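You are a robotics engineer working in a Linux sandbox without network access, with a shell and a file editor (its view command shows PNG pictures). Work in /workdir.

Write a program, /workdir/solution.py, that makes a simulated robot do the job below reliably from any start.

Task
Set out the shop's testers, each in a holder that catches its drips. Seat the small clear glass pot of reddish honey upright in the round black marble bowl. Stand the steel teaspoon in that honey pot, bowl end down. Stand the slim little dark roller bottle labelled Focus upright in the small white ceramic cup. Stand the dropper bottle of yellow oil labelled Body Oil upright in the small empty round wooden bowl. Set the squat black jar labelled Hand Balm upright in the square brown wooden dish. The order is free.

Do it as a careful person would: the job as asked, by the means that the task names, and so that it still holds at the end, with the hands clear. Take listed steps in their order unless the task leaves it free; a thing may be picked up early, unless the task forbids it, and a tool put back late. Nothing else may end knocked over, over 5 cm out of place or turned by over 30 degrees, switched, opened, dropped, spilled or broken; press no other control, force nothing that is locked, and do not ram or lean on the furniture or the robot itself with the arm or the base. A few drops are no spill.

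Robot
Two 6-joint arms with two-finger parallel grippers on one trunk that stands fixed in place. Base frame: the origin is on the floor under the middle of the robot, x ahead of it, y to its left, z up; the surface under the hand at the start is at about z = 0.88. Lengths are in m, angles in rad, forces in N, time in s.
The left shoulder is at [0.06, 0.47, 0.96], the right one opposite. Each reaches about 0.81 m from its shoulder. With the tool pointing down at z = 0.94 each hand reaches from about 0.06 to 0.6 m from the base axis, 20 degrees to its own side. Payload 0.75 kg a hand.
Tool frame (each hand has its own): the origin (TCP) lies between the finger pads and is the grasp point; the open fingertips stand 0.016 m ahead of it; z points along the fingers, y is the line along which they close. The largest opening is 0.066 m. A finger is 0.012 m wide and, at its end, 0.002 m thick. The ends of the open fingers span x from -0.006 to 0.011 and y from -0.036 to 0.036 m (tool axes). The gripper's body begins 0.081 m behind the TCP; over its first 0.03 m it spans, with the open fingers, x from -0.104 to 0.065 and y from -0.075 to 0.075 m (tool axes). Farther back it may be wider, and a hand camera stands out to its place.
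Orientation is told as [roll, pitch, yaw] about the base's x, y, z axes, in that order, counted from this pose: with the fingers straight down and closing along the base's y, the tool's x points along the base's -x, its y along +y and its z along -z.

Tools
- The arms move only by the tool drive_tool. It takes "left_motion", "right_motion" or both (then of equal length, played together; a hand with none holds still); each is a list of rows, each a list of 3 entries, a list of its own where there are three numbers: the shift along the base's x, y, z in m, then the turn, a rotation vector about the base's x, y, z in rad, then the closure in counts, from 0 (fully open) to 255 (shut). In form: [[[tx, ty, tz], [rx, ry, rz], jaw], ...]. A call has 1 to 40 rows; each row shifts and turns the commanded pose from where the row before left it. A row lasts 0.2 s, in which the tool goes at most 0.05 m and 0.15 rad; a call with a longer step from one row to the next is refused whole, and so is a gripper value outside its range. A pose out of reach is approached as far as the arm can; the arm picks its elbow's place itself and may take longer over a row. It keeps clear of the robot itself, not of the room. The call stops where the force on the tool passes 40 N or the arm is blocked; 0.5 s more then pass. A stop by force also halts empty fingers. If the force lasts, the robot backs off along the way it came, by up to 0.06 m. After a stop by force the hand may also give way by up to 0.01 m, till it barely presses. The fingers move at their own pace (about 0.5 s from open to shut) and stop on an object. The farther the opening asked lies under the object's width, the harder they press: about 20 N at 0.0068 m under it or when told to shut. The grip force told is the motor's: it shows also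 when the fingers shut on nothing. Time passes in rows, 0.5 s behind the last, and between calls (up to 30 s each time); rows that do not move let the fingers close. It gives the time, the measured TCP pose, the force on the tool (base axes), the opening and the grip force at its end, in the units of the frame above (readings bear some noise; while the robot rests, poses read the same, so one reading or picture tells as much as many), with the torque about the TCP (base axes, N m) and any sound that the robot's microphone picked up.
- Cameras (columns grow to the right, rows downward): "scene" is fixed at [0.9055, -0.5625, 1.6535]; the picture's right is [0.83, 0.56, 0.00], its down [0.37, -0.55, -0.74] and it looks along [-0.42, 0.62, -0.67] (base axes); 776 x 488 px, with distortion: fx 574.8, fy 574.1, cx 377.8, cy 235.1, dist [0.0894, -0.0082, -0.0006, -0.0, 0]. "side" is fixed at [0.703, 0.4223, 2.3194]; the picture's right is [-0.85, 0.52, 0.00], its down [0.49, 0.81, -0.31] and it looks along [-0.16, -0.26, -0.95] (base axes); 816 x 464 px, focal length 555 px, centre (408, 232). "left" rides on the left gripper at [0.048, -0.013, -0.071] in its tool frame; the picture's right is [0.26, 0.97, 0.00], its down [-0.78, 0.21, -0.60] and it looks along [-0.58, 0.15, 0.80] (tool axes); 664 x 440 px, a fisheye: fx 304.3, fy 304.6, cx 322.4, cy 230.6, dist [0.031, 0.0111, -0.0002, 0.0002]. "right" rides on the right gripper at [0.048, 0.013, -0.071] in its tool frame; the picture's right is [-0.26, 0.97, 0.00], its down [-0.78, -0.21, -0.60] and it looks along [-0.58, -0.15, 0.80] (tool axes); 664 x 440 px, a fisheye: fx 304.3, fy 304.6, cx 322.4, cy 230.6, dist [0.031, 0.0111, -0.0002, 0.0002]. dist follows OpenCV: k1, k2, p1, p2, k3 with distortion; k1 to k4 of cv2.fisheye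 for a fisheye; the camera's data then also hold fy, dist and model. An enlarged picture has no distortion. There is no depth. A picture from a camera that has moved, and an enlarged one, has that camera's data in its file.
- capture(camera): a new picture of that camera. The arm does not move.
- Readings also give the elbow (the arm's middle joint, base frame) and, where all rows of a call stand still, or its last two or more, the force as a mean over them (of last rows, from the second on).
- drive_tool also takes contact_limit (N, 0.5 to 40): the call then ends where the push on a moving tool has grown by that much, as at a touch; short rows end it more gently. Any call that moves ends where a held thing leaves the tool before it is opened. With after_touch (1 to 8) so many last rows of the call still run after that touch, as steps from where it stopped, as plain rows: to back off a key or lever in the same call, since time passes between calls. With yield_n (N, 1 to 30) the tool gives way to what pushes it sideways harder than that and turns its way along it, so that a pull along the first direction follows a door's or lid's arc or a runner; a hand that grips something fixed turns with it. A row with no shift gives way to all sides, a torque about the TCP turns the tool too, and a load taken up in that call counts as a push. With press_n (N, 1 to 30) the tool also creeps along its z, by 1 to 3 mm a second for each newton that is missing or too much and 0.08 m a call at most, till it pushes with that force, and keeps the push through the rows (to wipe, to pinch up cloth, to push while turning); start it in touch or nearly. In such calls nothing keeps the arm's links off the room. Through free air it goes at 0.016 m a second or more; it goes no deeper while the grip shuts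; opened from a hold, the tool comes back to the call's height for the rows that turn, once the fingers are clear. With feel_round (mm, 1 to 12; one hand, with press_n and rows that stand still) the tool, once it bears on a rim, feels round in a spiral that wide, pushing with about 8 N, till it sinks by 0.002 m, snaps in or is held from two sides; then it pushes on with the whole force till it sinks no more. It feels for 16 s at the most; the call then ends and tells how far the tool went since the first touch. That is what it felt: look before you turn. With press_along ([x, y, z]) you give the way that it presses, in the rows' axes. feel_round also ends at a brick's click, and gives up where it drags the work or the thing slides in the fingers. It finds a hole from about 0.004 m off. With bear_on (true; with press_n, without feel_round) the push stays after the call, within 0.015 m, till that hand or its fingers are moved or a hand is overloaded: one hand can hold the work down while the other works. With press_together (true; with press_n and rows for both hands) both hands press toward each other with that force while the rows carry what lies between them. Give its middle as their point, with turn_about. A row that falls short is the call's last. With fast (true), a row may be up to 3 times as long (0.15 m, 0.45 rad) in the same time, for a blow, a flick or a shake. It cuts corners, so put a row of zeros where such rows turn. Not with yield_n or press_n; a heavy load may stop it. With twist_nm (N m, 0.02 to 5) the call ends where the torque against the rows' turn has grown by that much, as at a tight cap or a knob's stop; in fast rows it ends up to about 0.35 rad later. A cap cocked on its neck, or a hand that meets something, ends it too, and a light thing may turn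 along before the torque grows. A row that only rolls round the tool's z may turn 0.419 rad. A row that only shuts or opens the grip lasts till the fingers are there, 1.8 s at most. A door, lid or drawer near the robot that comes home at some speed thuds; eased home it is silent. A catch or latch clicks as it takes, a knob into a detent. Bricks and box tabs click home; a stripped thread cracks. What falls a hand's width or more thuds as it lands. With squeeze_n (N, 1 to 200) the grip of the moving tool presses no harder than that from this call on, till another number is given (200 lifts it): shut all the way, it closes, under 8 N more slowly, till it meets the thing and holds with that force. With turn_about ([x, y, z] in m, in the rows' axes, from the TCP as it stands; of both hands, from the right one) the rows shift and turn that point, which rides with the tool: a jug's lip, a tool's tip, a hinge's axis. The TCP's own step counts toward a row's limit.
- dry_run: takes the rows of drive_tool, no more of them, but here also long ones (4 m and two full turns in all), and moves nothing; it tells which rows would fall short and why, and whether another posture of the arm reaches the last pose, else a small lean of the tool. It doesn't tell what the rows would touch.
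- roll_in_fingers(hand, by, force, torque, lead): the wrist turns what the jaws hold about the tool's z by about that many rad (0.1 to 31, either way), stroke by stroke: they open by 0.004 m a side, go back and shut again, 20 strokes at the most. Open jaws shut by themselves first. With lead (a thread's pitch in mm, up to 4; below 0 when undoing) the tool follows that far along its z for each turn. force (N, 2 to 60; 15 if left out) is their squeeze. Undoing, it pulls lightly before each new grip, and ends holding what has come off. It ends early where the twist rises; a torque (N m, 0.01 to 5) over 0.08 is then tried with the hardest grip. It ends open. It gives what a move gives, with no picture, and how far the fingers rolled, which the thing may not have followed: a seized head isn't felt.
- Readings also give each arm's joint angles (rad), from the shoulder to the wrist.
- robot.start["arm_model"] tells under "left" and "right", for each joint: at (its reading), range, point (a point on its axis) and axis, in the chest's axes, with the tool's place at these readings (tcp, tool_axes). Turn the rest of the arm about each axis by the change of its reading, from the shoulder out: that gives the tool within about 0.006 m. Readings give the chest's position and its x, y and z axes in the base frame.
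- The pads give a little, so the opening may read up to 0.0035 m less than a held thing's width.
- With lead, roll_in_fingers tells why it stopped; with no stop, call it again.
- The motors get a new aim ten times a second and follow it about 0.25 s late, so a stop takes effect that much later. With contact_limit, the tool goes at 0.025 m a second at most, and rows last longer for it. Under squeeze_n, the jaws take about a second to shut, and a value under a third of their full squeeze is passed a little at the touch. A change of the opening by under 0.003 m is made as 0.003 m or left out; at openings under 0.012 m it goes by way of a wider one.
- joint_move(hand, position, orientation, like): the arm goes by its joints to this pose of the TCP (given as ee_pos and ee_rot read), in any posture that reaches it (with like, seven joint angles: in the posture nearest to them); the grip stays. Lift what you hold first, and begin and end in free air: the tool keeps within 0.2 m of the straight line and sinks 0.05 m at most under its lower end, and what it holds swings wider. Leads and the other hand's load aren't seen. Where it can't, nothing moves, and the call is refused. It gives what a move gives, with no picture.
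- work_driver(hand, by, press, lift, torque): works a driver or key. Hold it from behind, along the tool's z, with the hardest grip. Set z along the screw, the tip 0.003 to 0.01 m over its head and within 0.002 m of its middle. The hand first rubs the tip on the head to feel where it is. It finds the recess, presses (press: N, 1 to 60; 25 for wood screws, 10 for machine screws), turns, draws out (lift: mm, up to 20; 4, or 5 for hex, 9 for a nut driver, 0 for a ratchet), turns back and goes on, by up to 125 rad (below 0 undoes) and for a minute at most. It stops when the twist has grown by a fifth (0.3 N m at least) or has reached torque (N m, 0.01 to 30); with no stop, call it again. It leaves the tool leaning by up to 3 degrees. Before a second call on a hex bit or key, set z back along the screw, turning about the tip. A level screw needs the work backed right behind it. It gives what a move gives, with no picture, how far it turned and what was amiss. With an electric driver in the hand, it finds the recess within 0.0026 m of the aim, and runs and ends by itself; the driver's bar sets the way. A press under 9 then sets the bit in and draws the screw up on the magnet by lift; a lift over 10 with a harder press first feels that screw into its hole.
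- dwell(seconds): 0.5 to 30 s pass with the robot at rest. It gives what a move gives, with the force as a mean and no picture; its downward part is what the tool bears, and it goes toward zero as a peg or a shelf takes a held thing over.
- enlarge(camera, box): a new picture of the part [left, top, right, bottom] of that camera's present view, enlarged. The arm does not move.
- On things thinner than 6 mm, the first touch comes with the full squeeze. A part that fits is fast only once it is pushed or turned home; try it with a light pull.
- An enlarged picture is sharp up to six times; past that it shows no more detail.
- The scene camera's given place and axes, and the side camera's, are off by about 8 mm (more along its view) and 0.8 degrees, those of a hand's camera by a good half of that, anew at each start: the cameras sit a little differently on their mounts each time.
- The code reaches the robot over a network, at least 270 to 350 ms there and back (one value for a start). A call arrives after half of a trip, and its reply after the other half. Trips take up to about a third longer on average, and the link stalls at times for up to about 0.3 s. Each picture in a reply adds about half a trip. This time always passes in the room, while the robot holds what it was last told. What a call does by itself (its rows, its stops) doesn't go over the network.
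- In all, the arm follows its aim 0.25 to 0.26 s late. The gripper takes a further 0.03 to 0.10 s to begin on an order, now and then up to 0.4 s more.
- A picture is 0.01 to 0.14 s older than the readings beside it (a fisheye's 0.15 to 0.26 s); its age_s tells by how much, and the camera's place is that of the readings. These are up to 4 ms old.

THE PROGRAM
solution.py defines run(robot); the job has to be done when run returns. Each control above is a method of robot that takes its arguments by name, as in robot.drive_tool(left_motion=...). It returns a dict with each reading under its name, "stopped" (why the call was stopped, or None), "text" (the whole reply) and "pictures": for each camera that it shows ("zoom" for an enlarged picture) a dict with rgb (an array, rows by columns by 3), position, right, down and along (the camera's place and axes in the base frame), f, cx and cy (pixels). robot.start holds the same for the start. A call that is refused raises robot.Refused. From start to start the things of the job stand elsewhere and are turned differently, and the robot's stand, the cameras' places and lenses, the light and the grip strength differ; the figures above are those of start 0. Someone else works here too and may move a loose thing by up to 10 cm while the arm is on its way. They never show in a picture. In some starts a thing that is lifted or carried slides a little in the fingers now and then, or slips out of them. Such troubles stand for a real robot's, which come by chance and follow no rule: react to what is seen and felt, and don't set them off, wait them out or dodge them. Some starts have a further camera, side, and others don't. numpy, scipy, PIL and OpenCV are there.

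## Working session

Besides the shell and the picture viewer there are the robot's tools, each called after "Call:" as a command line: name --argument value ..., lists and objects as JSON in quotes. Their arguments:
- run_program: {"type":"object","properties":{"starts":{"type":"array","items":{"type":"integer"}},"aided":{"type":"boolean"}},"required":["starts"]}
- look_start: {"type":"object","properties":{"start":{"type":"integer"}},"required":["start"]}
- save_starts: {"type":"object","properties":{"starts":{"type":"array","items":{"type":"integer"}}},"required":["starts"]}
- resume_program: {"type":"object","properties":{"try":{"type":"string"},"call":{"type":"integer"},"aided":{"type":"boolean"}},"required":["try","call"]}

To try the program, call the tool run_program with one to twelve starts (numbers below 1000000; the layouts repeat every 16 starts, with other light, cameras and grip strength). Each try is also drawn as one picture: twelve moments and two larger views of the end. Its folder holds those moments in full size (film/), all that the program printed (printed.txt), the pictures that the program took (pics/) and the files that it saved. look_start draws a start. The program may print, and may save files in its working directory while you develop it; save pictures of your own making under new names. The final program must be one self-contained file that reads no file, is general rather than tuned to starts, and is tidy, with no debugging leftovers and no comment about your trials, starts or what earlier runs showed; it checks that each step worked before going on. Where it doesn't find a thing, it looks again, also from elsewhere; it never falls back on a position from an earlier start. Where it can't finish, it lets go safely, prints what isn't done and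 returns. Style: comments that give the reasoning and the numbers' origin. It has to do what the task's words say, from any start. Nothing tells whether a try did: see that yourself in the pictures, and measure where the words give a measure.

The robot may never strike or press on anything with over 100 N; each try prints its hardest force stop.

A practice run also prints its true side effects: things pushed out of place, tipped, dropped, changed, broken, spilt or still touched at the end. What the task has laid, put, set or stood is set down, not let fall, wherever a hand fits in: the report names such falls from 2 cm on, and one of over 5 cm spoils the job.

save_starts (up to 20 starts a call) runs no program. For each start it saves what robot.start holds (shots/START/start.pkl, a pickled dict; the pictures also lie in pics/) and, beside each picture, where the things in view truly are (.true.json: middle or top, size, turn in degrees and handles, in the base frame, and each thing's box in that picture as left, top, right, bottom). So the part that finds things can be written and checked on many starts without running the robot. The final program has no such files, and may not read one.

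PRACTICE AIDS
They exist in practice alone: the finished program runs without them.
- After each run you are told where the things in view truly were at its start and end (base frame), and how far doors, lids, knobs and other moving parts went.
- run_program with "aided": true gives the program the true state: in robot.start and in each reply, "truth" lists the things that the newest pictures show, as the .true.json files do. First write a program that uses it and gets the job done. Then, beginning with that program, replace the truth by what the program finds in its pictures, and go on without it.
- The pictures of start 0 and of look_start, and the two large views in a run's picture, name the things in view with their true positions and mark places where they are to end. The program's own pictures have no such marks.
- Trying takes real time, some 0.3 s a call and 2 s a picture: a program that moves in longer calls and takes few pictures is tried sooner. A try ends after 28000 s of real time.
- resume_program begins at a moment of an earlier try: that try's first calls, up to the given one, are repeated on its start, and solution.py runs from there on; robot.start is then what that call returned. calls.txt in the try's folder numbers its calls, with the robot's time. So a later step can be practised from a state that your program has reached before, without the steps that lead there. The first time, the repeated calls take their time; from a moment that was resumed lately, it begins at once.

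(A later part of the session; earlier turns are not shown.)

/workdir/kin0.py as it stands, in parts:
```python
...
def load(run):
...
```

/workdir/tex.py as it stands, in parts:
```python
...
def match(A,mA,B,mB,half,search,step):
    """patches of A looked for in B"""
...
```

View /workdir/v/a.jpg

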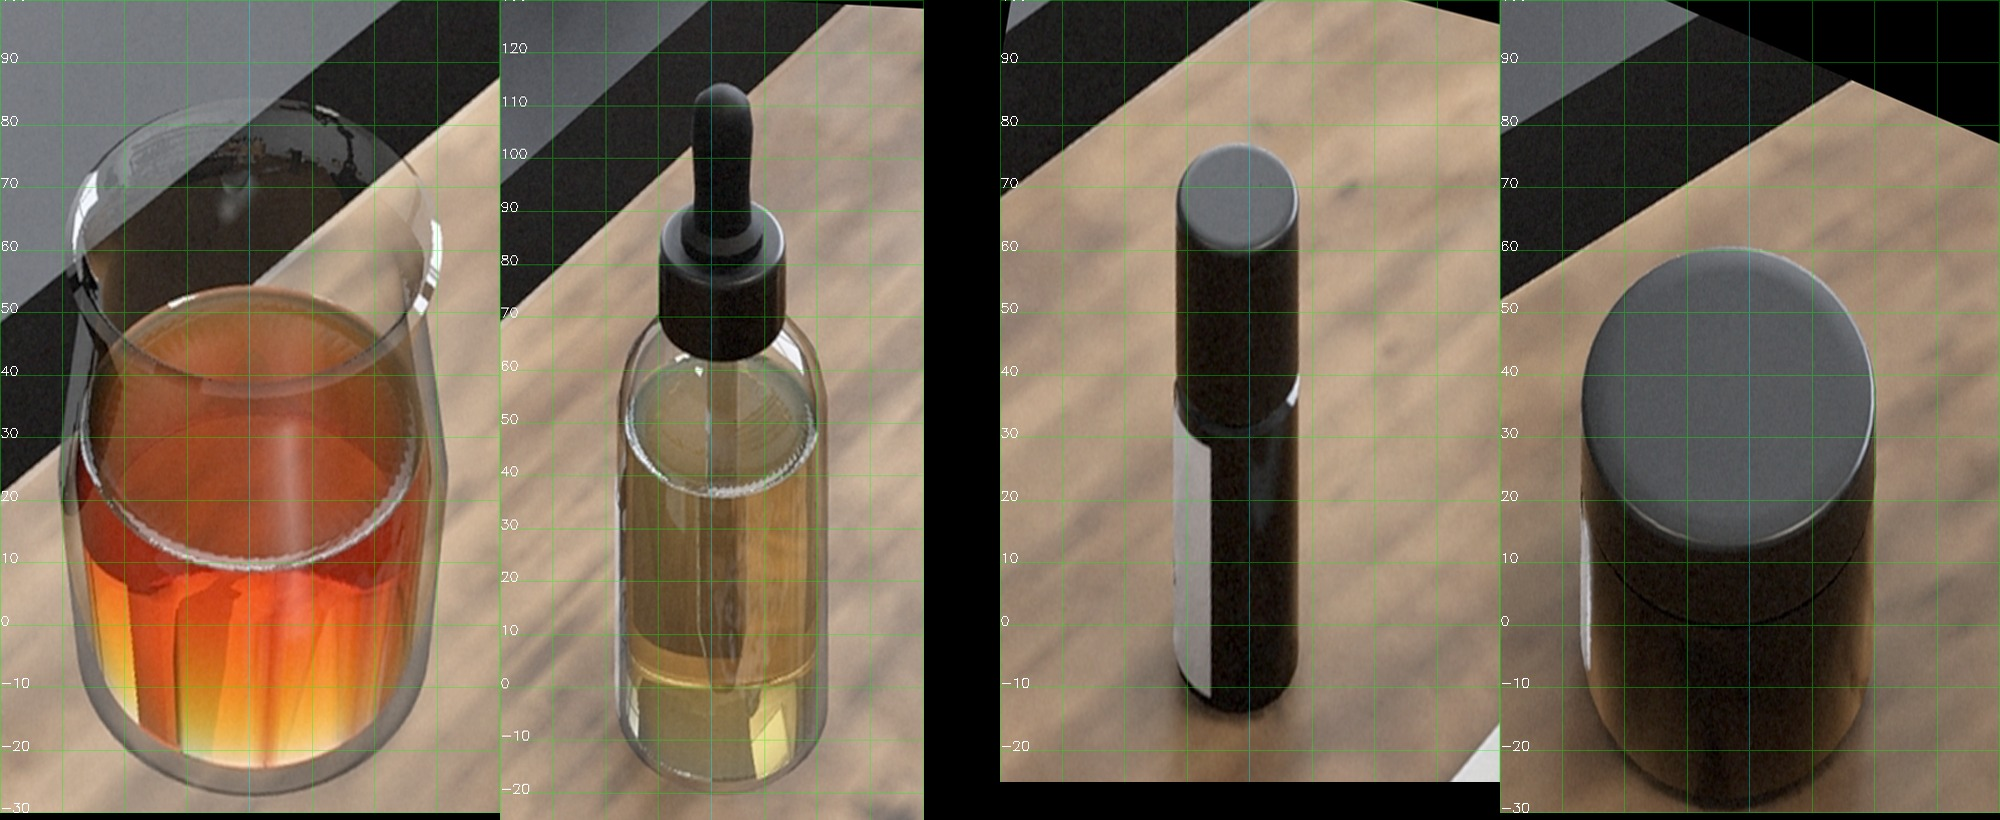

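View /workdir/v/b.jpg

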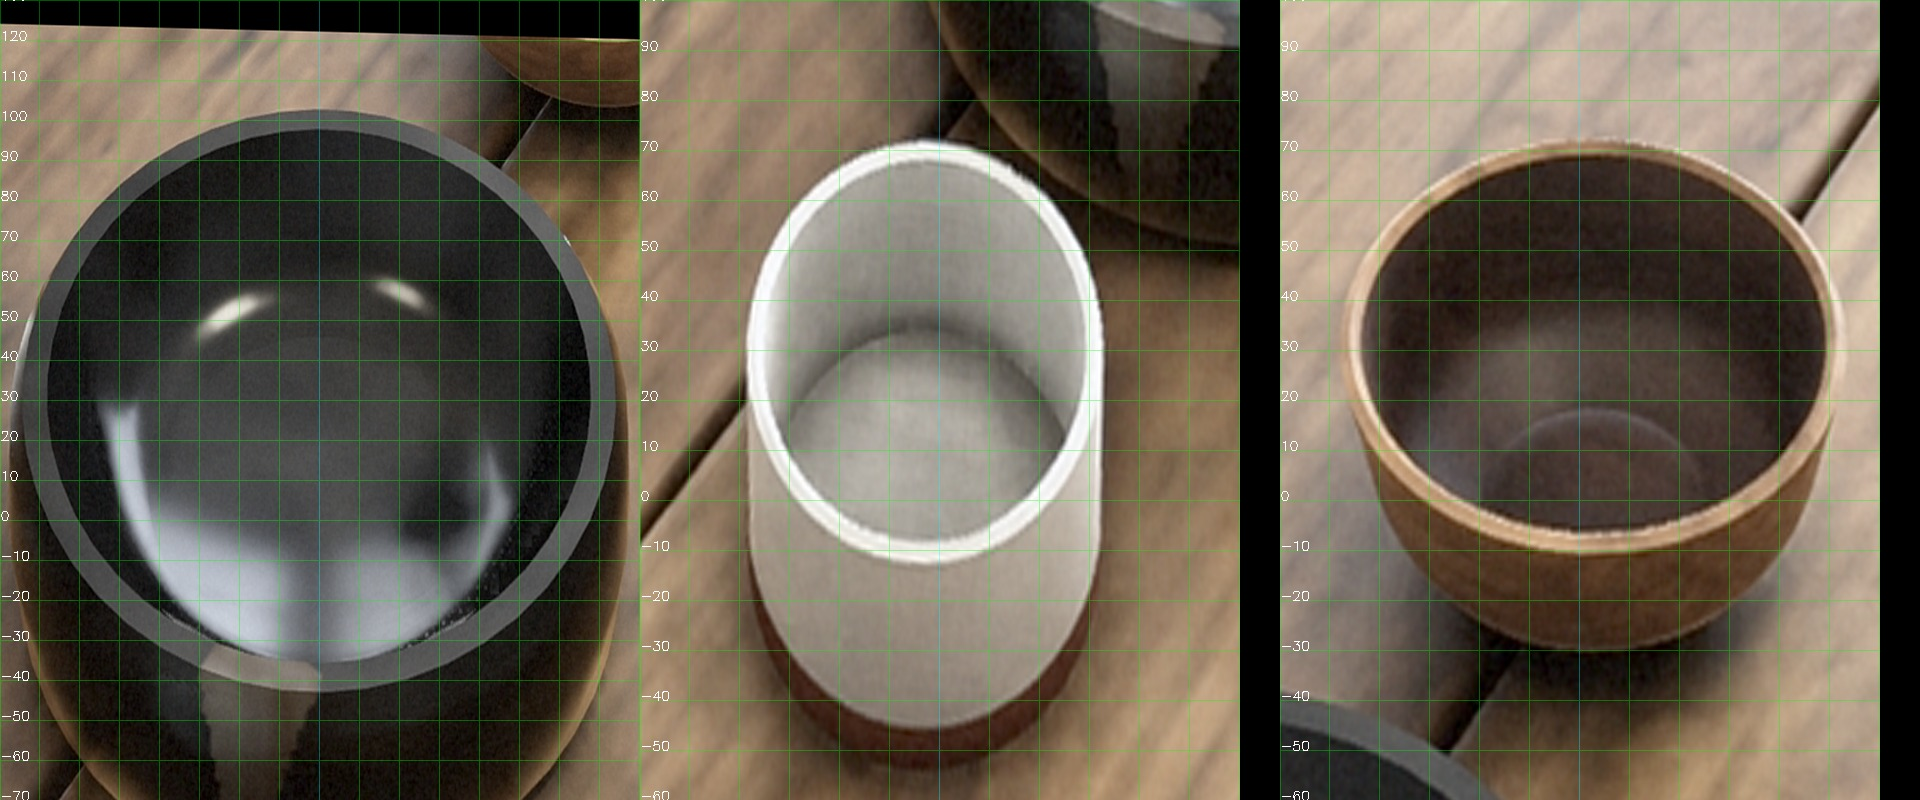

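```bash
mkdir -p /workdir/src; cd /workdir/src; cat > a_head.py <<'E'
"""Sets out the shop's testers, each in its holder.

The readings of this robot are several degrees off, so the program first calibrates itself on the
grain of the table, which the fixed cameras and the hand cameras all see.  Things are found by
colour and then measured by fitting their known outlines.  Each is moved with a grasp that is
planned for reach and clearance, and is checked in fresh pictures before and after every step.

Lengths are in m and angles in rad unless a table says mm.  A pose is a 4 x 4 matrix.  An "aim" is
(x, y, z, yaw, tilt) of the point between the fingertips, with the closing line kept level: the
fingers lean from straight down by `tilt` toward the direction `yaw`.
"""
from functools import cached_property

import cv2
import numpy as np
from scipy.optimize import least_squares
from scipy.spatial.transform import Rotation

MM = 0.001
DEG = np.pi / 180
TABLE_Z = 0.88                            # from the robot's description; calibration refines it
WORK_AREA = (0.22, 0.70, -0.56, 0.46)     # x and y limits of what the hands can reach on the table
SIDES = {"left": 1, "right": -1}          # sign of y on each arm's own side


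class Trouble(Exception):
    """A step did not work; the caller looks again and retries, or gives the step up."""


# ---------------------------------------------------------------------------------------------
# Geometry
# ---------------------------------------------------------------------------------------------

def pose(rotation=None, place=(0, 0, 0)):
    out = np.eye(4)
    if rotation is not None:
        out[:3, :3] = rotation
    out[:3, 3] = place
    return out


def turn(vector):
    return Rotation.from_rotvec(vector).as_matrix()


def turn_y(angle):
    c, s = np.cos(angle), np.sin(angle)
    return np.array([[c, 0, s], [0, 1, 0], [-s, 0, c]])


def turn_z(angle):
    c, s = np.cos(angle), np.sin(angle)
    return np.array([[c, -s, 0], [s, c, 0], [0, 0, 1]])


def nudged(frame, change):
    """The pose turned about its own origin by change[:3] and shifted by change[3:]."""
    return pose(turn(change[:3]) @ frame[:3, :3], frame[:3, 3] + change[3:])


def apply(frame, points):
    return np.asarray(points) @ frame[:3, :3].T + frame[:3, 3]


def inverse(frame):
    return pose(frame[:3, :3].T, -frame[:3, :3].T @ frame[:3, 3])


def unit(vectors):
    return vectors / (np.linalg.norm(vectors, axis=-1, keepdims=True) + 1e-12)


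def wrap(angle):
    return (angle + np.pi) % (2 * np.pi) - np.pi


def grid(*axes):
    return np.stack(np.meshgrid(*axes, indexing="ij"), -1).reshape(-1, len(axes))


def blur(image, sigma):
    return cv2.GaussianBlur(image, (0, 0), sigma)


def lookup(image, pixels):
    """Bilinear samples of an image at an (n, m, 2) array of pixel places; 0 outside it."""
    pixels = pixels.astype(np.float32)
    return cv2.remap(image, pixels[..., 0], pixels[..., 1], cv2.INTER_LINEAR)


E
cat > b_arm.py <<'E'
# ---------------------------------------------------------------------------------------------
# Arms
# ---------------------------------------------------------------------------------------------

FULL_OPENING = 0.066
# The 10 mm wide fingertips lie 3.5 mm off the tool's axis (measured in the hand cameras).  The
# fingers converge toward their ends, so they pinch just behind these.
PINCH = np.array([3.5, 0, 12]) * MM


def tool_pose(aim):
    rotation = turn_z(aim[3]) @ turn_y(np.pi - aim[4])
    return pose(rotation, aim[:3] - rotation @ PINCH)


class Arm:
    """Kinematics and calibration of one arm: waist, shoulder, elbow and a three-joint wrist."""

    def __init__(self, side, start):
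        self.side = side
        model = start["arm_model"][side]
        points = np.array(model["point"])
        shoulder, elbow, wrist = points[1], points[3], points[5]
        self.shoulder = shoulder + start["chest position"]
        self.upper = np.linalg.norm(elbow - shoulder)
        self.fore = np.linalg.norm(wrist - elbow)
        self.hand = np.linalg.norm(model["tcp"] - wrist)
        self.crank = np.arccos((elbow - shoulder)[2] / self.upper) - model["at"][1]
        self.limits = np.array(model["range"])[[0, 1, 3, 4, 5, 6]]
        self.take_readings(start)
        self.commanded = self.read.copy()
        self.jaw = 0
        self.given_mount = inverse(self.read) @ given_pose(start["pictures"][side])
        self.mount = self.given_mount         # true place of the camera in the tool frame
        self.offsets = np.zeros(6)            # true joint angles less those that are read
        self.trim = np.eye(4)                 # what the latest picture adds to that model

    def take_readings(self, reply):
        rotation = Rotation.from_euler("xyz", reply[self.side + "_ee_rot"]).as_matrix()
        self.read = pose(rotation @ turn_y(np.pi), reply[self.side + "_ee_pos"])
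        self.opening = reply[self.side + "_opening"]

    def chain(self, joints):
        """Elbow, wrist and tool pose at these joint angles."""
        waist, shoulder, elbow, twist, bend, roll = joints
        plane = turn_z(waist)
        forearm = plane @ turn_y(shoulder + elbow)
        at_elbow = self.shoulder + self.upper * (plane @ turn_y(shoulder + self.crank))[:, 2]
        at_wrist = at_elbow + self.fore * forearm[:, 2]
        rotation = forearm @ turn_z(twist) @ turn_y(bend) @ turn_z(roll)
        return at_elbow, at_wrist, pose(rotation, at_wrist + self.hand * rotation[:, 2])

    def joints(self, tool):
        """Joint angles, elbow up, for a tool pose; one that is too far gives a straight arm."""
        x, y, z = tool[:3, 3] - self.hand * tool[:3, 2] - self.shoulder
        waist, span = np.arctan2(y, x), np.linalg.norm([x, y, z])
        cosine = (span**2 - self.upper**2 - self.fore**2) / (2 * self.upper * self.fore)
        fold = np.arccos(np.clip(cosine, -1, 1))
        lean = np.arctan2(np.hypot(x, y), z) - np.arctan2(self.fore * np.sin(fold),
                                                          self.upper + self.fore * np.cos(fold))
        wrist = (turn_z(waist) @ turn_y(lean + fold)).T @ tool[:3, :3]
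        return np.array([waist, lean - self.crank, fold + self.crank,
                         np.arctan2(wrist[1, 2], wrist[0, 2]),
                         np.arccos(np.clip(wrist[2, 2], -1, 1)),
                         np.arctan2(wrist[2, 1], -wrist[2, 0])])

    def modelled(self, read):
        return self.chain(self.joints(read) + self.offsets)[2]

    @property
    def tool(self):
        """Where the tool truly is."""
        return self.trim @ self.modelled(self.read)

    def bearing(self, place):
        return np.arctan2(place[1] - self.shoulder[1], place[0] - self.shoulder[0])

    @property
    def aim(self):
        tool = self.tool
        place = apply(tool, PINCH)
        yaw = np.arctan2(-tool[0, 1], tool[1, 1])
        yaw = self.bearing(place) + wrap(yaw - self.bearing(place))
        return np.r_[place, yaw, np.arctan2(-tool[2, 0], -tool[2, 2])]

    def joints_to_read(self, aim):
        """What the joints read when the hand is truly at this aim."""
        return self.joints(inverse(self.trim) @ tool_pose(aim)) - self.offsets


E
cat > c_view.py <<'E'
# ---------------------------------------------------------------------------------------------
# Pictures
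# ---------------------------------------------------------------------------------------------

def given_pose(picture):
    axes = np.array([picture["right"], picture["down"], picture["along"]]).T
    return pose(Rotation.from_matrix(axes).as_matrix(), picture["position"])


class View:
    """A picture with the best known pose of its camera."""

    def __init__(self, picture, camera):
        self.picture = picture
        self.rgb = picture["rgb"]
        self.camera = camera
        self.height, self.width = self.rgb.shape[:2]

    def pixels(self, local):
        """Pixel places of points given in the camera's own axes."""
        lens = self.picture
        x, y, z = local[..., 0], local[..., 1], local[..., 2]
        if lens.get("model") == "fisheye":
            radius = np.hypot(x, y) + 1e-9
            angle = np.arctan2(radius, z)
            scale = angle * np.polyval([*lens["dist"][3::-1], 1], angle**2) / radius
        else:
            # The fixed cameras' tangential terms stay under a pixel and are left out.
            scale = 1 / np.maximum(z, 1e-3)
            if "dist" in lens:
                square = np.minimum((x * x + y * y) * scale**2, 2)
                scale = scale * (1 + square * (lens["dist"][0] + square * lens["dist"][1]))
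        return np.stack([lens["f"] * scale * x + lens["cx"],
                         lens.get("fy", lens["f"]) * scale * y + lens["cy"]], -1)

    def project(self, points):
        return self.pixels(apply(inverse(self.camera), points))

    def rays(self, points):
        return unit(apply(inverse(self.camera), points))


E
cat > d_grain.py <<'E'
# ---------------------------------------------------------------------------------------------
# The table's grain as a map
# ---------------------------------------------------------------------------------------------

MAP_X = np.arange(0.17, 0.78, MM)
MAP_Y = np.arange(-0.62, 0.56, MM)


def map_points(cells):
    return np.c_[MAP_X[0] + cells[:, 0] * MM, MAP_Y[0] + cells[:, 1] * MM,
                 np.full(len(cells), TABLE_Z)]


def on_table(camera, rays):
    directions = rays @ camera[:3, :3].T
    return camera[:3, 3] + directions * ((TABLE_Z - camera[2, 3]) / directions[:, 2:])


def grain(view):
    """The wood's fine pattern laid flat at 1 mm a cell, and a mask of where it is seen."""
    colour = np.log(blur(view.rgb.astype(np.float32), 1) + 4)
    redness, yellowness = colour[..., 0] - colour[..., 1], colour[..., 1] - colour[..., 2]
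    wood = ((redness > 0.05) & (redness < 0.55) & (redness < 1.6 * yellowness + 0.03)
            & (yellowness < 0.8) & (colour[..., 0] > np.log(40))).astype(np.uint8)
    wood = cv2.morphologyEx(wood, cv2.MORPH_CLOSE, np.ones((3, 3), np.uint8))
    wood = cv2.erode(wood, np.ones((5, 5), np.uint8), borderValue=0)
    shade = blur(np.log(view.rgb[..., :2].mean(-1, dtype=np.float32) + 8), 0.7)

    # The mapping is smooth, so every 4th cell is projected and the rest interpolated.
    xs, ys = MAP_X[0] + (np.arange(0, len(MAP_X), 4) + 1.5) * MM, \
        MAP_Y[0] + (np.arange(0, len(MAP_Y), 4) + 1.5) * MM
    points = grid(xs, ys, [TABLE_Z]).reshape(len(xs), len(ys), 3)
    steep = unit(view.camera[:3, 3] - points)[..., 2]
    coarse = np.dstack([view.project(points), steep]).astype(np.float32)
    fine = cv2.resize(coarse, None, fx=4, fy=4)[:len(MAP_X), :len(MAP_Y)]
    flat = lookup(np.dstack([shade, wood.astype(np.float32)]), fine[..., :2])
    # Seen at under 18 degrees the grain is smeared out.
    mask = ((flat[..., 1] > 0.99) & (fine[..., 2] > np.sin(18 * DEG))).astype(np.float32)

    def mean(image, sigma):
        return blur(image * mask, sigma) / (blur(mask, sigma) + 1e-4)

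    # A band of 1 to 3.5 mm drops noise, shadows and sheen; its strength is then evened out.
    band = mean(flat[..., 0], 1) - mean(flat[..., 0], 3.5)
    return band / np.sqrt(mean(band * band, 5) + 0.008**2) * mask, mask


class TableMap:
    """The grain as the fixed cameras see it; any picture of the table can be located on it."""

    def __init__(self, views):
        total = weight = 0
        for view in views:
            pattern, mask = grain(view)
            total, weight = total + pattern, weight + mask
        self.pattern = total / np.maximum(weight, 1)
        self.mask = np.minimum(weight, 1)

    def matches(self, view, half, search):
        """Rays of the view's patches (2 * half mm wide) and the map points that they match."""
        pattern, mask = grain(view)
        size = (2 * half + 1,) * 2
        usable = (cv2.blur(mask, size) > 0.7) & (cv2.blur(self.mask, size) > 0.4)
        padded = np.pad(self.pattern, search)
        found = []
        for i, j in grid(*(np.arange(half, n - half, half) for n in mask.shape)):
            if not usable[i, j]:
                continue
            patch = pattern[i - half:i + half + 1, j - half:j + half + 1]
            window = padded[i - half:i + half + 1 + 2 * search, j - half:j + half + 1 + 2 * search]
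            score = cv2.matchTemplate(window, patch, cv2.TM_CCORR) / (np.sum(patch**2) + 1e-6)
            a, b = np.unravel_index(score.argmax(), score.shape)
            if score[a, b] > 0.3 and 0 < a < 2 * search and 0 < b < 2 * search:
                found.append([i, j, i - search + a + summit(score[a - 1:a + 2, b]),
                              j - search + b + summit(score[a, b - 1:b + 2])])
        found = np.reshape(found, (-1, 4))
        return view.rays(map_points(found[:, :2])), map_points(found[:, 2:])

    def locate(self, view, doubt_turn, doubt_shift):
        """Corrects view.camera, whose likely errors are given; returns the agreeing matches.

        Returns None and leaves the view alone where too little of the table is seen.
        """
        first = view.camera
        doubt = np.repeat([doubt_turn, doubt_shift], 3)
        change = np.zeros(6)
        passes = [(16, 10, 2 * MM), (12, 4, MM)]      # half patch, search, tolerance
        if doubt_turn > 0.5 * DEG:
            passes.insert(0, (18, 50, 5 * MM))
        for half, search, tolerance in passes:
            view.camera = nudged(first, change)
            rays, points = self.matches(view, half, search)
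            if len(rays) < 12:
                break
            if search > 10:
                change[:3], agree = consensus_turn(view.camera, rays, points)
                rays, points = rays[agree], points[agree]

            def misfit(trial):
                # The grain runs along y, so a patch is placed twice as well in x.
                error = on_table(nudged(first, trial), rays) - points
                return np.r_[(error[:, :2] / [tolerance / 2, tolerance]).ravel(), trial / doubt]

            change = least_squares(misfit, change, loss="cauchy", x_scale=doubt).x
        else:
            view.camera = nudged(first, change)
            agree = np.linalg.norm(on_table(view.camera, rays) - points, axis=1) < tolerance
            if agree.sum() >= max(12, 0.4 * len(agree)):
                return rays[agree], points[agree]
        view.camera = first
        return None


def summit(three):
    """Where the parabola through three samples peaks, counted from the middle one."""
    return 0.5 * (three[0] - three[2]) / (three[0] - 2 * three[1] + three[2] - 1e-9)


def consensus_turn(camera, rays, points):
    """The turn of the camera that most matches agree with, tried on pairs of them."""
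    seen, wanted = rays @ camera[:3, :3].T, unit(points - camera[:3, 3])
    best, most = np.zeros(3), np.zeros(len(rays), bool)
    for pair in np.random.default_rng(0).integers(len(rays), size=(200, 2)):
        u, _, vt = np.linalg.svd(wanted[pair].T @ seen[pair])
        rotation = u @ np.diag([1, 1, np.linalg.det(u @ vt)]) @ vt
        agree = np.linalg.norm(seen @ rotation.T - wanted, axis=1) < 1.1 * DEG
        if agree.sum() > most.sum():
            best, most = Rotation.from_matrix(rotation).as_rotvec(), agree
    return best, most


# Outline of the end of an open finger as its own camera sees it: up the outer edge, across the
# tip and back down the inner edge (tool frame, mm; fitted to pictures at several openings).
FINGER_OUTLINE = np.array([[15.9, 48.6, -20], [8.7, 33, 16], [-1.6, 32.8, 16],
                           [-13.6, 35.9, -20]]) * MM


def finger_edges(arm, views):
    """Points of the open fingers' outline, with their pixel places and normals in the views.

    The fingers stay put in the picture while the background changes, so the views are pooled.
    """
    points, tangents = [], []
    for side in (1, -1):
        corners = FINGER_OUTLINE * [1, side, 1]
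        for a, b, count in zip(corners, corners[1:], (10, 4, 10)):
            points.append(np.linspace(a, b, count + 2)[1:-1])
            tangents.append(np.tile(side * unit(b - a), (count, 1)))
    points, tangents = np.vstack(points), np.vstack(tangents)
    lens, to_camera = views[0], inverse(arm.given_mount)
    along = unit(lens.pixels(apply(to_camera, points + MM * tangents))
                 - lens.pixels(apply(to_camera, points)))
    outward = along[:, ::-1] * [-1, 1]
    # The fingers are dark grey; the background is brown or bright in most of the views.
    background = np.mean([np.clip(np.maximum((rgb[..., 0] - rgb[..., 2] - 8) / 20,
                                             (rgb[..., 1] - 90) / 40), 0, 1)
                          for rgb in (blur(v.rgb.astype(np.float32), 1) for v in views)], 0)
    steps = np.arange(-11, 12) * MM                   # over three times the mount's usual error
    trials = lens.pixels(apply(to_camera, points - grid(steps, steps, steps)[:, None]))
    contrast = lookup(background, trials + 2.5 * outward) - lookup(background, trials - 2.5 * outward)
    rough = trials[contrast.sum(1).argmax()]
    red = blur(np.mean([v.rgb[..., 0] for v in views], 0).astype(np.float32), 0.7)
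    across = rough[:, None] + np.arange(-4, 4.1, 0.25)[:, None] * outward[:, None]
    rise = lookup(red, across + 0.7 * outward[:, None]) - lookup(red, across - 0.7 * outward[:, None])
    return points, across[np.arange(len(points)), rise.argmax(1)], outward


def calibrate(arms, scene, shots):
    """Fits joint offsets, camera mounts and the table's height; returns the scene camera's pose.

    Each shot is (arm, view, rays, map points).  A map point is really a ray of the scene camera,
    so that camera's pose is fitted too.  The priors are the errors that the description gives.
    """
    arm_doubt = np.r_[[1.5 * DEG] * 6, [0.3 * DEG] * 3, [3 * MM] * 3, [MM] * 3]
    doubt = np.r_[[0.6 * DEG] * 3, [7 * MM] * 3, 3 * MM, arm_doubt, arm_doubt]
    sights = []
    for arm, view, rays, points in shots:
        some = np.linspace(0, len(rays) - 1, min(len(rays), 80)).astype(int)
        joints = arm.joints(given_pose(view.picture) @ inverse(arm.given_mount))
        sights.append((arm, joints, rays[some], unit(apply(inverse(scene), points[some]))))
    fingers = []
    for arm in arms:
        views = [view for owner, view, _, _ in shots if owner is arm]
        fingers.append((arm, views[0], *finger_edges(arm, views)))

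    def adopt(values):
        for arm, own in zip(arms, values[7:].reshape(2, -1)):
            arm.offsets = own[:6]
            arm.mount = nudged(arm.given_mount, own[6:12])
            arm.trim = pose(place=own[12:] + [0, 0, values[6]])
        return nudged(scene, values[:6])

    def misfit(values):
        fixed = adopt(values)
        errors = [values / doubt]
        # Matches in one picture share their errors, so each counts as if it were 2 mm off.
        for arm, joints, rays, scene_rays in sights:
            camera = arm.trim @ arm.chain(joints + arm.offsets)[2] @ arm.mount
            gap = on_table(camera, rays) - on_table(fixed, scene_rays)
            errors.append(gap[:, :2].ravel() / (2 * MM))
        for arm, lens, points, pixels, normals in fingers:
            gap = lens.pixels(apply(inverse(arm.mount), points)) - pixels
            errors.append(np.sum(gap * normals, 1) / 0.7)
        return np.concatenate(errors)

    rough = least_squares(misfit, np.zeros(len(doubt)), x_scale=doubt).x
    return adopt(least_squares(misfit, rough, x_scale=doubt, loss="soft_l1", f_scale=2).x)


E
cat > z_test1.py <<'E'
class Shop:
    def __init__(self, robot):
        self.robot = robot
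        self.arms = [Arm(side, robot.start) for side in SIDES]
    def move(self, arm, goal, step=0.035):
        start = arm.aim; goal=np.array(goal,float)
        d = goal-start
        n = int(max(np.linalg.norm(d[:3])/step, np.hypot(d[3],d[4])/0.11))+1
        rows=[]
        for k in range(1,n+1):
            T = arm.chain(arm.joints_to_read(start+d*k/n))[2]
            rows.append([(T[:3,3]-arm.commanded[:3,3]).tolist(), Rotation.from_matrix(T[:3,:3]@arm.commanded[:3,:3].T).as_rotvec().tolist(), arm.jaw])
            arm.commanded=T
        sp=[]
        for r in rows:
            m=int(max(np.linalg.norm(r[0])/0.049,np.linalg.norm(r[1])/0.149))+1
            sp+=[[list(np.array(r[0])/m),list(np.array(r[1])/m),r[2]]]*m
        r=self.robot.drive_tool(**{arm.side+'_motion':sp+[[[0,0,0],[0,0,0],arm.jaw]]})
        for a in self.arms: a.take_readings(r)
        note('move',arm.side,arm.joints(arm.commanded),arm.joints(arm.read),r['stopped'])
    def park(self, arm):
        p=[0.12,0.2*SIDES[arm.side],1.10]
        self.move(arm,p+[arm.bearing(p),0])
    def zoom(self, name, points):
        v=View(self.robot.start['pictures'][name],given_pose(self.robot.start['pictures'][name]))
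        u=v.project(points); lo=np.maximum(u.min(0),0); hi=np.minimum(u.max(0),[v.width,v.height])
        return self.robot.enlarge(camera=name,box=[int(x) for x in (*lo,*hi)])['pictures']['zoom']
def run(robot):
    s=Shop(robot)
    for a in s.arms: s.park(a)
    x0,x1,y0,y1=WORK_AREA
    for name in ('scene','side'):
        if name not in robot.start['pictures']: continue
        e=np.linspace(y0,y1,4)
        for a,b in zip(e,e[1:]): note('tile',name,s.zoom(name,grid([x0,x1],[a,b],[TABLE_Z])))
        note('wide',name,s.zoom(name,grid([x0+.05,x1-.1],[y0+.1,y1-.1],[TABLE_Z,TABLE_Z+.05])))
    for arm in s.arms:
        k=SIDES[arm.side]
        for x,y,z,dy,t in [(0.33,0.33,1.10,-0.5,0),(0.36,0.1,1.11,0.9,0),(0.42,0.06,1.06,0,0.6),(0.45,0.2,1.06,1.9,0),(0.36,0.2,1.05,-0.7,0.4)]:
            p=[x,k*y,z]
            s.move(arm,p+[arm.bearing(p)+k*dy,t])
            note('shot',arm.side,robot.capture(camera=arm.side)['pictures'][arm.side],arm.read)
        s.park(arm)
E
cat > dev.py <<'E'


# ======== practice-only recorder ========
import pickle as _pk, traceback as _tb, time as _tm
_NOTES=[]; _CALLS=[]
def note(*a): _NOTES.append((len(_CALLS),)+a)
_run=run
class _Rec:
    def __init__(s,r): s._r=r; s.start=r.start; s.Refused=r.Refused
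    def __getattr__(s,n):
        f=getattr(s._r,n)
        def g(**k):
            try: o=f(**k)
            except s._r.Refused as e:
                _CALLS.append((n,k,{'refused':str(e)})); raise
            _CALLS.append((n,k,o)); return o
        return g
def run(robot):
    try: _run(_Rec(robot))
    except Exception:
        _tb.print_exc(); print(_tb.format_exc()[-600:])
    finally: _pk.dump((robot.start,_CALLS,_NOTES),open('log.pkl','wb'))
E
cat a_head.py b_arm.py c_view.py d_grain.py z_test1.py dev.py > ../solution.py; cd ..; python3 -c "
import solution as S, pickle, numpy as np
np.set_printoptions(suppress=True,precision=4,linewidth=200)
for s in (0,1,5):
  st=pickle.load(open(f'shots/{s}/start.pkl','rb'))
  for h in S.SIDES:
    a=S.Arm(h,st); print(a.joints(a.read),st[h+'_joint angles'],np.abs(a.modelled(a.read)-a.read).max(),a.aim,a.given_mount[:3,3])
"
```

```text
[-1.0404  0.157   1.1528  0.0003  1.8421 -1.0383] [1.04, 0.157, 0.0, 1.152, 0.0, 1.843, 1.038] 2.220446049250313e-16 [ 0.2556  0.1307  1.1128 -0.002  -0.005 ] [ 0.0474 -0.013  -0.0708]
[ 1.0441  0.2041  1.1118 -0.0013  1.8377  1.0417] [1.044, 0.204, 0.0, 1.112, 0.0, 1.838, 1.04] 2.723515857283587e-16 [ 0.2613 -0.1184  1.1056  0.0021 -0.005 ] [ 0.0483  0.0122 -0.0701]
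[-1.0425  0.176   1.2481  0.0012  1.7294 -1.0423] [1.042, 0.176, 0.0, 1.248, 0.0, 1.731, 1.04] 3.3306690738754696e-16 [ 0.261   0.1202  1.0773 -0.0001 -0.005 ] [ 0.0476 -0.0125 -0.0711]
[1.0708 0.435  0.8604 0.0001 1.8565 1.0708] [1.072, 0.438, 0.0, 0.855, 0.002, 1.859, 1.07] 1.1767659329614544e-16 [ 0.2803 -0.06    1.077   0.     -0.005 ] [ 0.0479  0.0123 -0.07  ]
[-1.0492  0.2497  1.1428  0.0007  1.7603 -1.0471] [1.049, 0.25, 0.0, 1.145, 0.0, 1.759, 1.047] 3.3306690738754696e-16 [ 0.2681  0.1019  1.0773 -0.0021 -0.005 ] [ 0.0474 -0.0122 -0.0707]
[ 1.0474  0.2648  0.9943 -0.0007  1.8936  1.0441] [1.047, 0.265, 0.0, 0.993, 0.0, 1.895, 1.044] 1.1102230246251565e-16 [ 0.266  -0.1069  1.1141  0.0031 -0.005 ] [ 0.0478  0.012  -0.0701]
```

Call:
run_program --starts '[1,3,4,6,10,13]'

```text
start 1: the program ran to its end; ended at 61 s after 32 calls; force stops 0; side effects: none; picture: runs/004_start1/film.png
truly, at the start (base frame, m): glass honey pot middle [0.413, 0.142, 0.914], turned 8.0 degrees; black marble bowl top [0.612, 0.137, 0.899], turned -161.0 degrees; roller bottle middle [0.43, -0.02, 0.909], turned -90.0 degrees; cup top [0.574, -0.057, 0.885], turned 36.0 degrees; dropper bottle middle [0.44, 0.23, 0.923], turned -90.0 degrees; small bowl top [0.56, 0.323, 0.887], turned -18.0 degrees; hand balm jar middle [0.41, -0.13, 0.899], turned -90.0 degrees; square wooden dish top [0.424, -0.221, 0.886], turned -29.0 degrees; teaspoon middle [0.367, -0.01, 0.887], turned -87.0 degrees; honey pot top [0.413, 0.142, 0.885], turned 8.0 degrees; carved pedestal tray middle [0.911, 0.341, 0.984], turned -120.0 degrees; small black cap middle [0.43, -0.02, 0.94], turned -90.0 degrees; salve jar lid middle [0.41, -0.13, 0.915], turned -90.0 degrees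; dropper cap middle [0.44, 0.23, 0.944], turned -90.0 degrees; square wooden dish middle [0.424, -0.221, 0.89], turned -29.0 degrees; white ceramic cup middle [0.574, -0.057, 0.9], turned 36.0 degrees
truly, at the end (base frame, m): glass honey pot middle [0.413, 0.142, 0.914], turned 8.0 degrees; black marble bowl top [0.612, 0.137, 0.899], turned -161.0 degrees; roller bottle middle [0.43, -0.02, 0.909], turned -90.0 degrees; cup top [0.574, -0.057, 0.885], turned 36.0 degrees; dropper bottle middle [0.44, 0.23, 0.923], turned -90.0 degrees; small bowl top [0.56, 0.323, 0.887], turned -18.0 degrees; hand balm jar middle [0.41, -0.13, 0.899], turned -90.0 degrees; square wooden dish top [0.424, -0.221, 0.886], turned -29.0 degrees; teaspoon middle [0.367, -0.01, 0.887], turned -87.0 degrees; honey pot top [0.413, 0.142, 0.885], turned 8.0 degrees; carved pedestal tray middle [0.911, 0.341, 0.984], turned -120.0 degrees; salve jar lid middle [0.41, -0.13, 0.915], turned -90.0 degrees; dropper cap middle [0.44, 0.23, 0.944], turned -90.0 degrees; square wooden dish middle [0.424, -0.221, 0.89], turned -29.0 degrees; small black cap middle [0.43, -0.02, 0.94], turned -90.0 degrees
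truly, parts that move: kitchen scale tare button slides from 0 (shut) to 2 (open) mm: -0 at the start, -0 to -0 on the way, -0 at the end

start 3: the program ran to its end; ended at 62 s after 32 calls; force stops 0; side effects: none; picture: runs/004_start3/film.png
truly, at the start (base frame, m): glass honey pot middle [0.334, -0.022, 0.914], turned 86.0 degrees; black marble bowl top [0.512, -0.008, 0.899], turned -10.0 degrees; roller bottle middle [0.33, -0.17, 0.909], turned -90.0 degrees; cup top [0.455, -0.22, 0.885], turned 152.0 degrees; dropper bottle middle [0.34, 0.08, 0.923], turned -90.0 degrees; small bowl top [0.429, 0.17, 0.887], turned -83.0 degrees; hand balm jar middle [0.31, -0.28, 0.899], turned -90.0 degrees; square wooden dish top [0.482, -0.333, 0.886], turned -104.0 degrees; teaspoon middle [0.316, -0.111, 0.887], turned 161.0 degrees; honey pot top [0.334, -0.022, 0.885], turned 86.0 degrees; carved pedestal tray middle [0.811, 0.191, 0.984], turned -120.0 degrees; dropper cap middle [0.34, 0.08, 0.944], turned -90.0 degrees; small black cap middle [0.33, -0.17, 0.94], turned -90.0 degrees; salve jar lid middle [0.31, -0.28, 0.915], turned -90.0 degrees; white ceramic cup middle [0.455, -0.22, 0.9], turned 152.0 degrees; square wooden dish middle [0.482, -0.333, 0.89], turned -104.0 degrees
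truly, at the end (base frame, m): glass honey pot middle [0.334, -0.022, 0.914], turned 86.0 degrees; black marble bowl top [0.512, -0.008, 0.899], turned -10.0 degrees; roller bottle middle [0.33, -0.17, 0.909], turned -90.0 degrees; cup top [0.455, -0.22, 0.885], turned 152.0 degrees; dropper bottle middle [0.34, 0.08, 0.923], turned -90.0 degrees; small bowl top [0.429, 0.17, 0.887], turned -83.0 degrees; hand balm jar middle [0.31, -0.28, 0.899], turned -90.0 degrees; square wooden dish top [0.482, -0.333, 0.886], turned -104.0 degrees; teaspoon middle [0.316, -0.111, 0.887], turned 161.0 degrees; honey pot top [0.334, -0.022, 0.885], turned 86.0 degrees; carved pedestal tray middle [0.811, 0.191, 0.984], turned -120.0 degrees; small black cap middle [0.33, -0.17, 0.94], turned -90.0 degrees; salve jar lid middle [0.31, -0.28, 0.915], turned -90.0 degrees; dropper cap middle [0.34, 0.08, 0.944], turned -90.0 degrees; small wooden bowl middle [0.429, 0.17, 0.901], turned -83.0 degrees; white ceramic cup middle [0.455, -0.22, 0.9], turned 152.0 degrees

start 4: the program ran to its end; ended at 60 s after 32 calls; force stops 0; side effects: none; picture: runs/004_start4/film.png
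truly, at the start (base frame, m): glass honey pot middle [0.364, 0.015, 0.914], turned 52.0 degrees; black marble bowl top [0.512, 0.056, 0.899], turned 69.0 degrees; roller bottle middle [0.33, -0.12, 0.909], turned -90.0 degrees; cup top [0.417, -0.146, 0.885], turned 96.0 degrees; dropper bottle middle [0.34, 0.13, 0.923], turned -90.0 degrees; small bowl top [0.385, 0.236, 0.887], turned -34.0 degrees; hand balm jar middle [0.31, -0.23, 0.899], turned -90.0 degrees; square wooden dish top [0.468, -0.35, 0.886], turned -11.0 degrees; teaspoon middle [0.271, -0.04, 0.887], turned -108.0 degrees; honey pot top [0.364, 0.015, 0.885], turned 52.0 degrees; carved pedestal tray middle [0.811, 0.241, 0.984], turned -120.0 degrees; dropper cap middle [0.34, 0.13, 0.944], turned -90.0 degrees; salve jar lid middle [0.31, -0.23, 0.915], turned -90.0 degrees; small black cap middle [0.33, -0.12, 0.94], turned -90.0 degrees; white ceramic cup middle [0.417, -0.146, 0.9], turned 96.0 degrees; square wooden dish middle [0.468, -0.35, 0.89], turned -11.0 degrees
truly, at the end (base frame, m): glass honey pot middle [0.364, 0.015, 0.914], turned 52.0 degrees; black marble bowl top [0.512, 0.056, 0.899], turned 69.0 degrees; roller bottle middle [0.33, -0.12, 0.909], turned -90.0 degrees; cup top [0.417, -0.146, 0.885], turned 96.0 degrees; dropper bottle middle [0.34, 0.13, 0.923], turned -90.0 degrees; small bowl top [0.385, 0.236, 0.887], turned -34.0 degrees; hand balm jar middle [0.31, -0.23, 0.899], turned -90.0 degrees; square wooden dish top [0.468, -0.35, 0.886], turned -11.0 degrees; teaspoon middle [0.271, -0.04, 0.887], turned -108.0 degrees; honey pot top [0.364, 0.015, 0.885], turned 52.0 degrees; carved pedestal tray middle [0.811, 0.241, 0.984], turned -120.0 degrees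; dropper cap middle [0.34, 0.13, 0.944], turned -90.0 degrees; salve jar lid middle [0.31, -0.23, 0.915], turned -90.0 degrees; small black cap middle [0.33, -0.12, 0.94], turned -90.0 degrees; small wooden bowl middle [0.385, 0.236, 0.901], turned -34.0 degrees; white ceramic cup middle [0.417, -0.146, 0.9], turned 96.0 degrees

start 6: the program ran to its end; ended at 63 s after 32 calls; force stops 0; side effects: none; picture: runs/004_start6/film.png
truly, at the start (base frame, m): glass honey pot middle [0.362, 0.04, 0.914], turned -134.0 degrees; black marble bowl top [0.513, 0.009, 0.899], turned 165.0 degrees; roller bottle middle [0.33, -0.12, 0.909], turned -90.0 degrees; cup top [0.439, -0.158, 0.885], turned -6.0 degrees; dropper bottle middle [0.34, 0.13, 0.923], turned -90.0 degrees; small bowl top [0.429, 0.263, 0.887], turned -58.0 degrees; hand balm jar middle [0.31, -0.23, 0.899], turned -90.0 degrees; square wooden dish top [0.398, -0.392, 0.886], turned -97.0 degrees; teaspoon middle [0.269, 0.018, 0.887], turned -92.0 degrees; honey pot top [0.362, 0.04, 0.885], turned -134.0 degrees; carved pedestal tray middle [0.811, 0.241, 0.984], turned -120.0 degrees; dropper cap middle [0.34, 0.13, 0.944], turned -90.0 degrees; salve jar lid middle [0.31, -0.23, 0.915], turned -90.0 degrees; small black cap middle [0.33, -0.12, 0.94], turned -90.0 degrees; white ceramic cup middle [0.439, -0.158, 0.9], turned -6.0 degrees; square wooden dish middle [0.398, -0.392, 0.89], turned -97.0 degrees
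truly, at the end (base frame, m): glass honey pot middle [0.362, 0.04, 0.914], turned -134.0 degrees; black marble bowl top [0.513, 0.009, 0.899], turned 165.0 degrees; roller bottle middle [0.33, -0.12, 0.909], turned -90.0 degrees; cup top [0.439, -0.158, 0.885], turned -6.0 degrees; dropper bottle middle [0.34, 0.13, 0.923], turned -90.0 degrees; small bowl top [0.429, 0.263, 0.887], turned -58.0 degrees; hand balm jar middle [0.31, -0.23, 0.899], turned -90.0 degrees; square wooden dish top [0.398, -0.392, 0.886], turned -97.0 degrees; teaspoon middle [0.269, 0.018, 0.887], turned -92.0 degrees; honey pot top [0.362, 0.04, 0.885], turned -134.0 degrees; carved pedestal tray middle [0.811, 0.241, 0.984], turned -120.0 degrees; salve jar lid middle [0.31, -0.23, 0.915], turned -90.0 degrees; dropper cap middle [0.34, 0.13, 0.944], turned -90.0 degrees; small black cap middle [0.33, -0.12, 0.94], turned -90.0 degrees; small wooden bowl middle [0.429, 0.263, 0.901], turned -58.0 degrees; white ceramic cup middle [0.439, -0.158, 0.9], turned -6.0 degrees

start 10: the program ran to its end; ended at 61 s after 32 calls; force stops 0; side effects: none; picture: runs/004_start10/film.png
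truly, at the start (base frame, m): glass honey pot middle [0.306, 0.104, 0.914], turned 21.0 degrees; black marble bowl top [0.491, 0.031, 0.899], turned -18.0 degrees; roller bottle middle [0.33, -0.07, 0.909], turned -90.0 degrees; cup top [0.468, -0.115, 0.885], turned -2.0 degrees; dropper bottle middle [0.34, 0.18, 0.923], turned -90.0 degrees; small bowl top [0.442, 0.242, 0.887], turned -125.0 degrees; hand balm jar middle [0.31, -0.18, 0.899], turned -90.0 degrees; square wooden dish top [0.473, -0.261, 0.886], turned 175.0 degrees; teaspoon middle [0.268, -0.041, 0.887], turned 70.0 degrees; honey pot top [0.306, 0.104, 0.885], turned 21.0 degrees; carved pedestal tray middle [0.811, 0.291, 0.984], turned -120.0 degrees; small black cap middle [0.33, -0.07, 0.94], turned -90.0 degrees; dropper cap middle [0.34, 0.18, 0.944], turned -90.0 degrees; salve jar lid middle [0.31, -0.18, 0.915], turned -90.0 degrees; white ceramic cup middle [0.468, -0.115, 0.9], turned -2.0 degrees; small wooden bowl middle [0.442, 0.242, 0.901], turned -125.0 degrees
truly, at the end (base frame, m): glass honey pot middle [0.306, 0.104, 0.914], turned 21.0 degrees; black marble bowl top [0.491, 0.031, 0.899], turned -18.0 degrees; roller bottle middle [0.33, -0.07, 0.909], turned -90.0 degrees; cup top [0.468, -0.115, 0.885], turned -2.0 degrees; dropper bottle middle [0.34, 0.18, 0.923], turned -90.0 degrees; small bowl top [0.442, 0.242, 0.887], turned -125.0 degrees; hand balm jar middle [0.31, -0.18, 0.899], turned -90.0 degrees; square wooden dish top [0.473, -0.261, 0.886], turned 175.0 degrees; teaspoon middle [0.268, -0.041, 0.887], turned 70.0 degrees; honey pot top [0.306, 0.104, 0.885], turned 21.0 degrees; carved pedestal tray middle [0.811, 0.291, 0.984], turned -120.0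 degrees; dropper cap middle [0.34, 0.18, 0.944], turned -90.0 degrees; salve jar lid middle [0.31, -0.18, 0.915], turned -90.0 degrees; small black cap middle [0.33, -0.07, 0.94], turned -90.0 degrees; small wooden bowl middle [0.442, 0.242, 0.901], turned -125.0 degrees; white ceramic cup middle [0.468, -0.115, 0.9], turned -2.0 degrees

start 13: the program ran to its end; ended at 60 s after 32 calls; force stops 0; side effects: none; picture: runs/004_start13/film.png
truly, at the start (base frame, m): glass honey pot middle [0.318, 0.041, 0.914], turned 1.0 degrees; black marble bowl top [0.5, 0.0, 0.899], turned -90.0 degrees; roller bottle middle [0.33, -0.12, 0.909], turned -90.0 degrees; cup top [0.504, -0.145, 0.885], turned 82.0 degrees; dropper bottle middle [0.34, 0.13, 0.923], turned -90.0 degrees; small bowl top [0.436, 0.263, 0.887], turned 77.0 degrees; hand balm jar middle [0.31, -0.23, 0.899], turned -90.0 degrees; square wooden dish top [0.463, -0.284, 0.886], turned 107.0 degrees; teaspoon middle [0.283, -0.104, 0.887], turned -93.0 degrees; honey pot top [0.318, 0.041, 0.885], turned 1.0 degrees; carved pedestal tray middle [0.811, 0.241, 0.984], turned -120.0 degrees; dropper cap middle [0.34, 0.13, 0.944], turned -90.0 degrees; small black cap middle [0.33, -0.12, 0.94], turned -90.0 degrees; salve jar lid middle [0.31, -0.23, 0.915], turned -90.0 degrees; square wooden dish middle [0.463, -0.284, 0.89], turned 107.0 degrees; white ceramic cup middle [0.504, -0.145, 0.9], turned 82.0 degrees
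truly, at the end (base frame, m): glass honey pot middle [0.318, 0.041, 0.914], turned 1.0 degrees; black marble bowl top [0.5, 0.0, 0.899], turned -90.0 degrees; roller bottle middle [0.33, -0.12, 0.909], turned -90.0 degrees; cup top [0.504, -0.145, 0.885], turned 82.0 degrees; dropper bottle middle [0.34, 0.13, 0.923], turned -90.0 degrees; small bowl top [0.436, 0.263, 0.887], turned 77.0 degrees; hand balm jar middle [0.31, -0.23, 0.899], turned -90.0 degrees; square wooden dish top [0.463, -0.284, 0.886], turned 107.0 degrees; teaspoon middle [0.283, -0.104, 0.887], turned -93.0 degrees; honey pot top [0.318, 0.041, 0.885], turned 1.0 degrees; carved pedestal tray middle [0.811, 0.241, 0.984], turned -120.0 degrees; salve jar lid middle [0.31, -0.23, 0.915], turned -90.0 degrees; small black cap middle [0.33, -0.12, 0.94], turned -90.0 degrees; dropper cap middle [0.34, 0.13, 0.944], turned -90.0 degrees; small wooden bowl middle [0.436, 0.263, 0.901], turned 77.0 degrees; square wooden dish middle [0.463, -0.284, 0.89], turned 107.0 degrees
```

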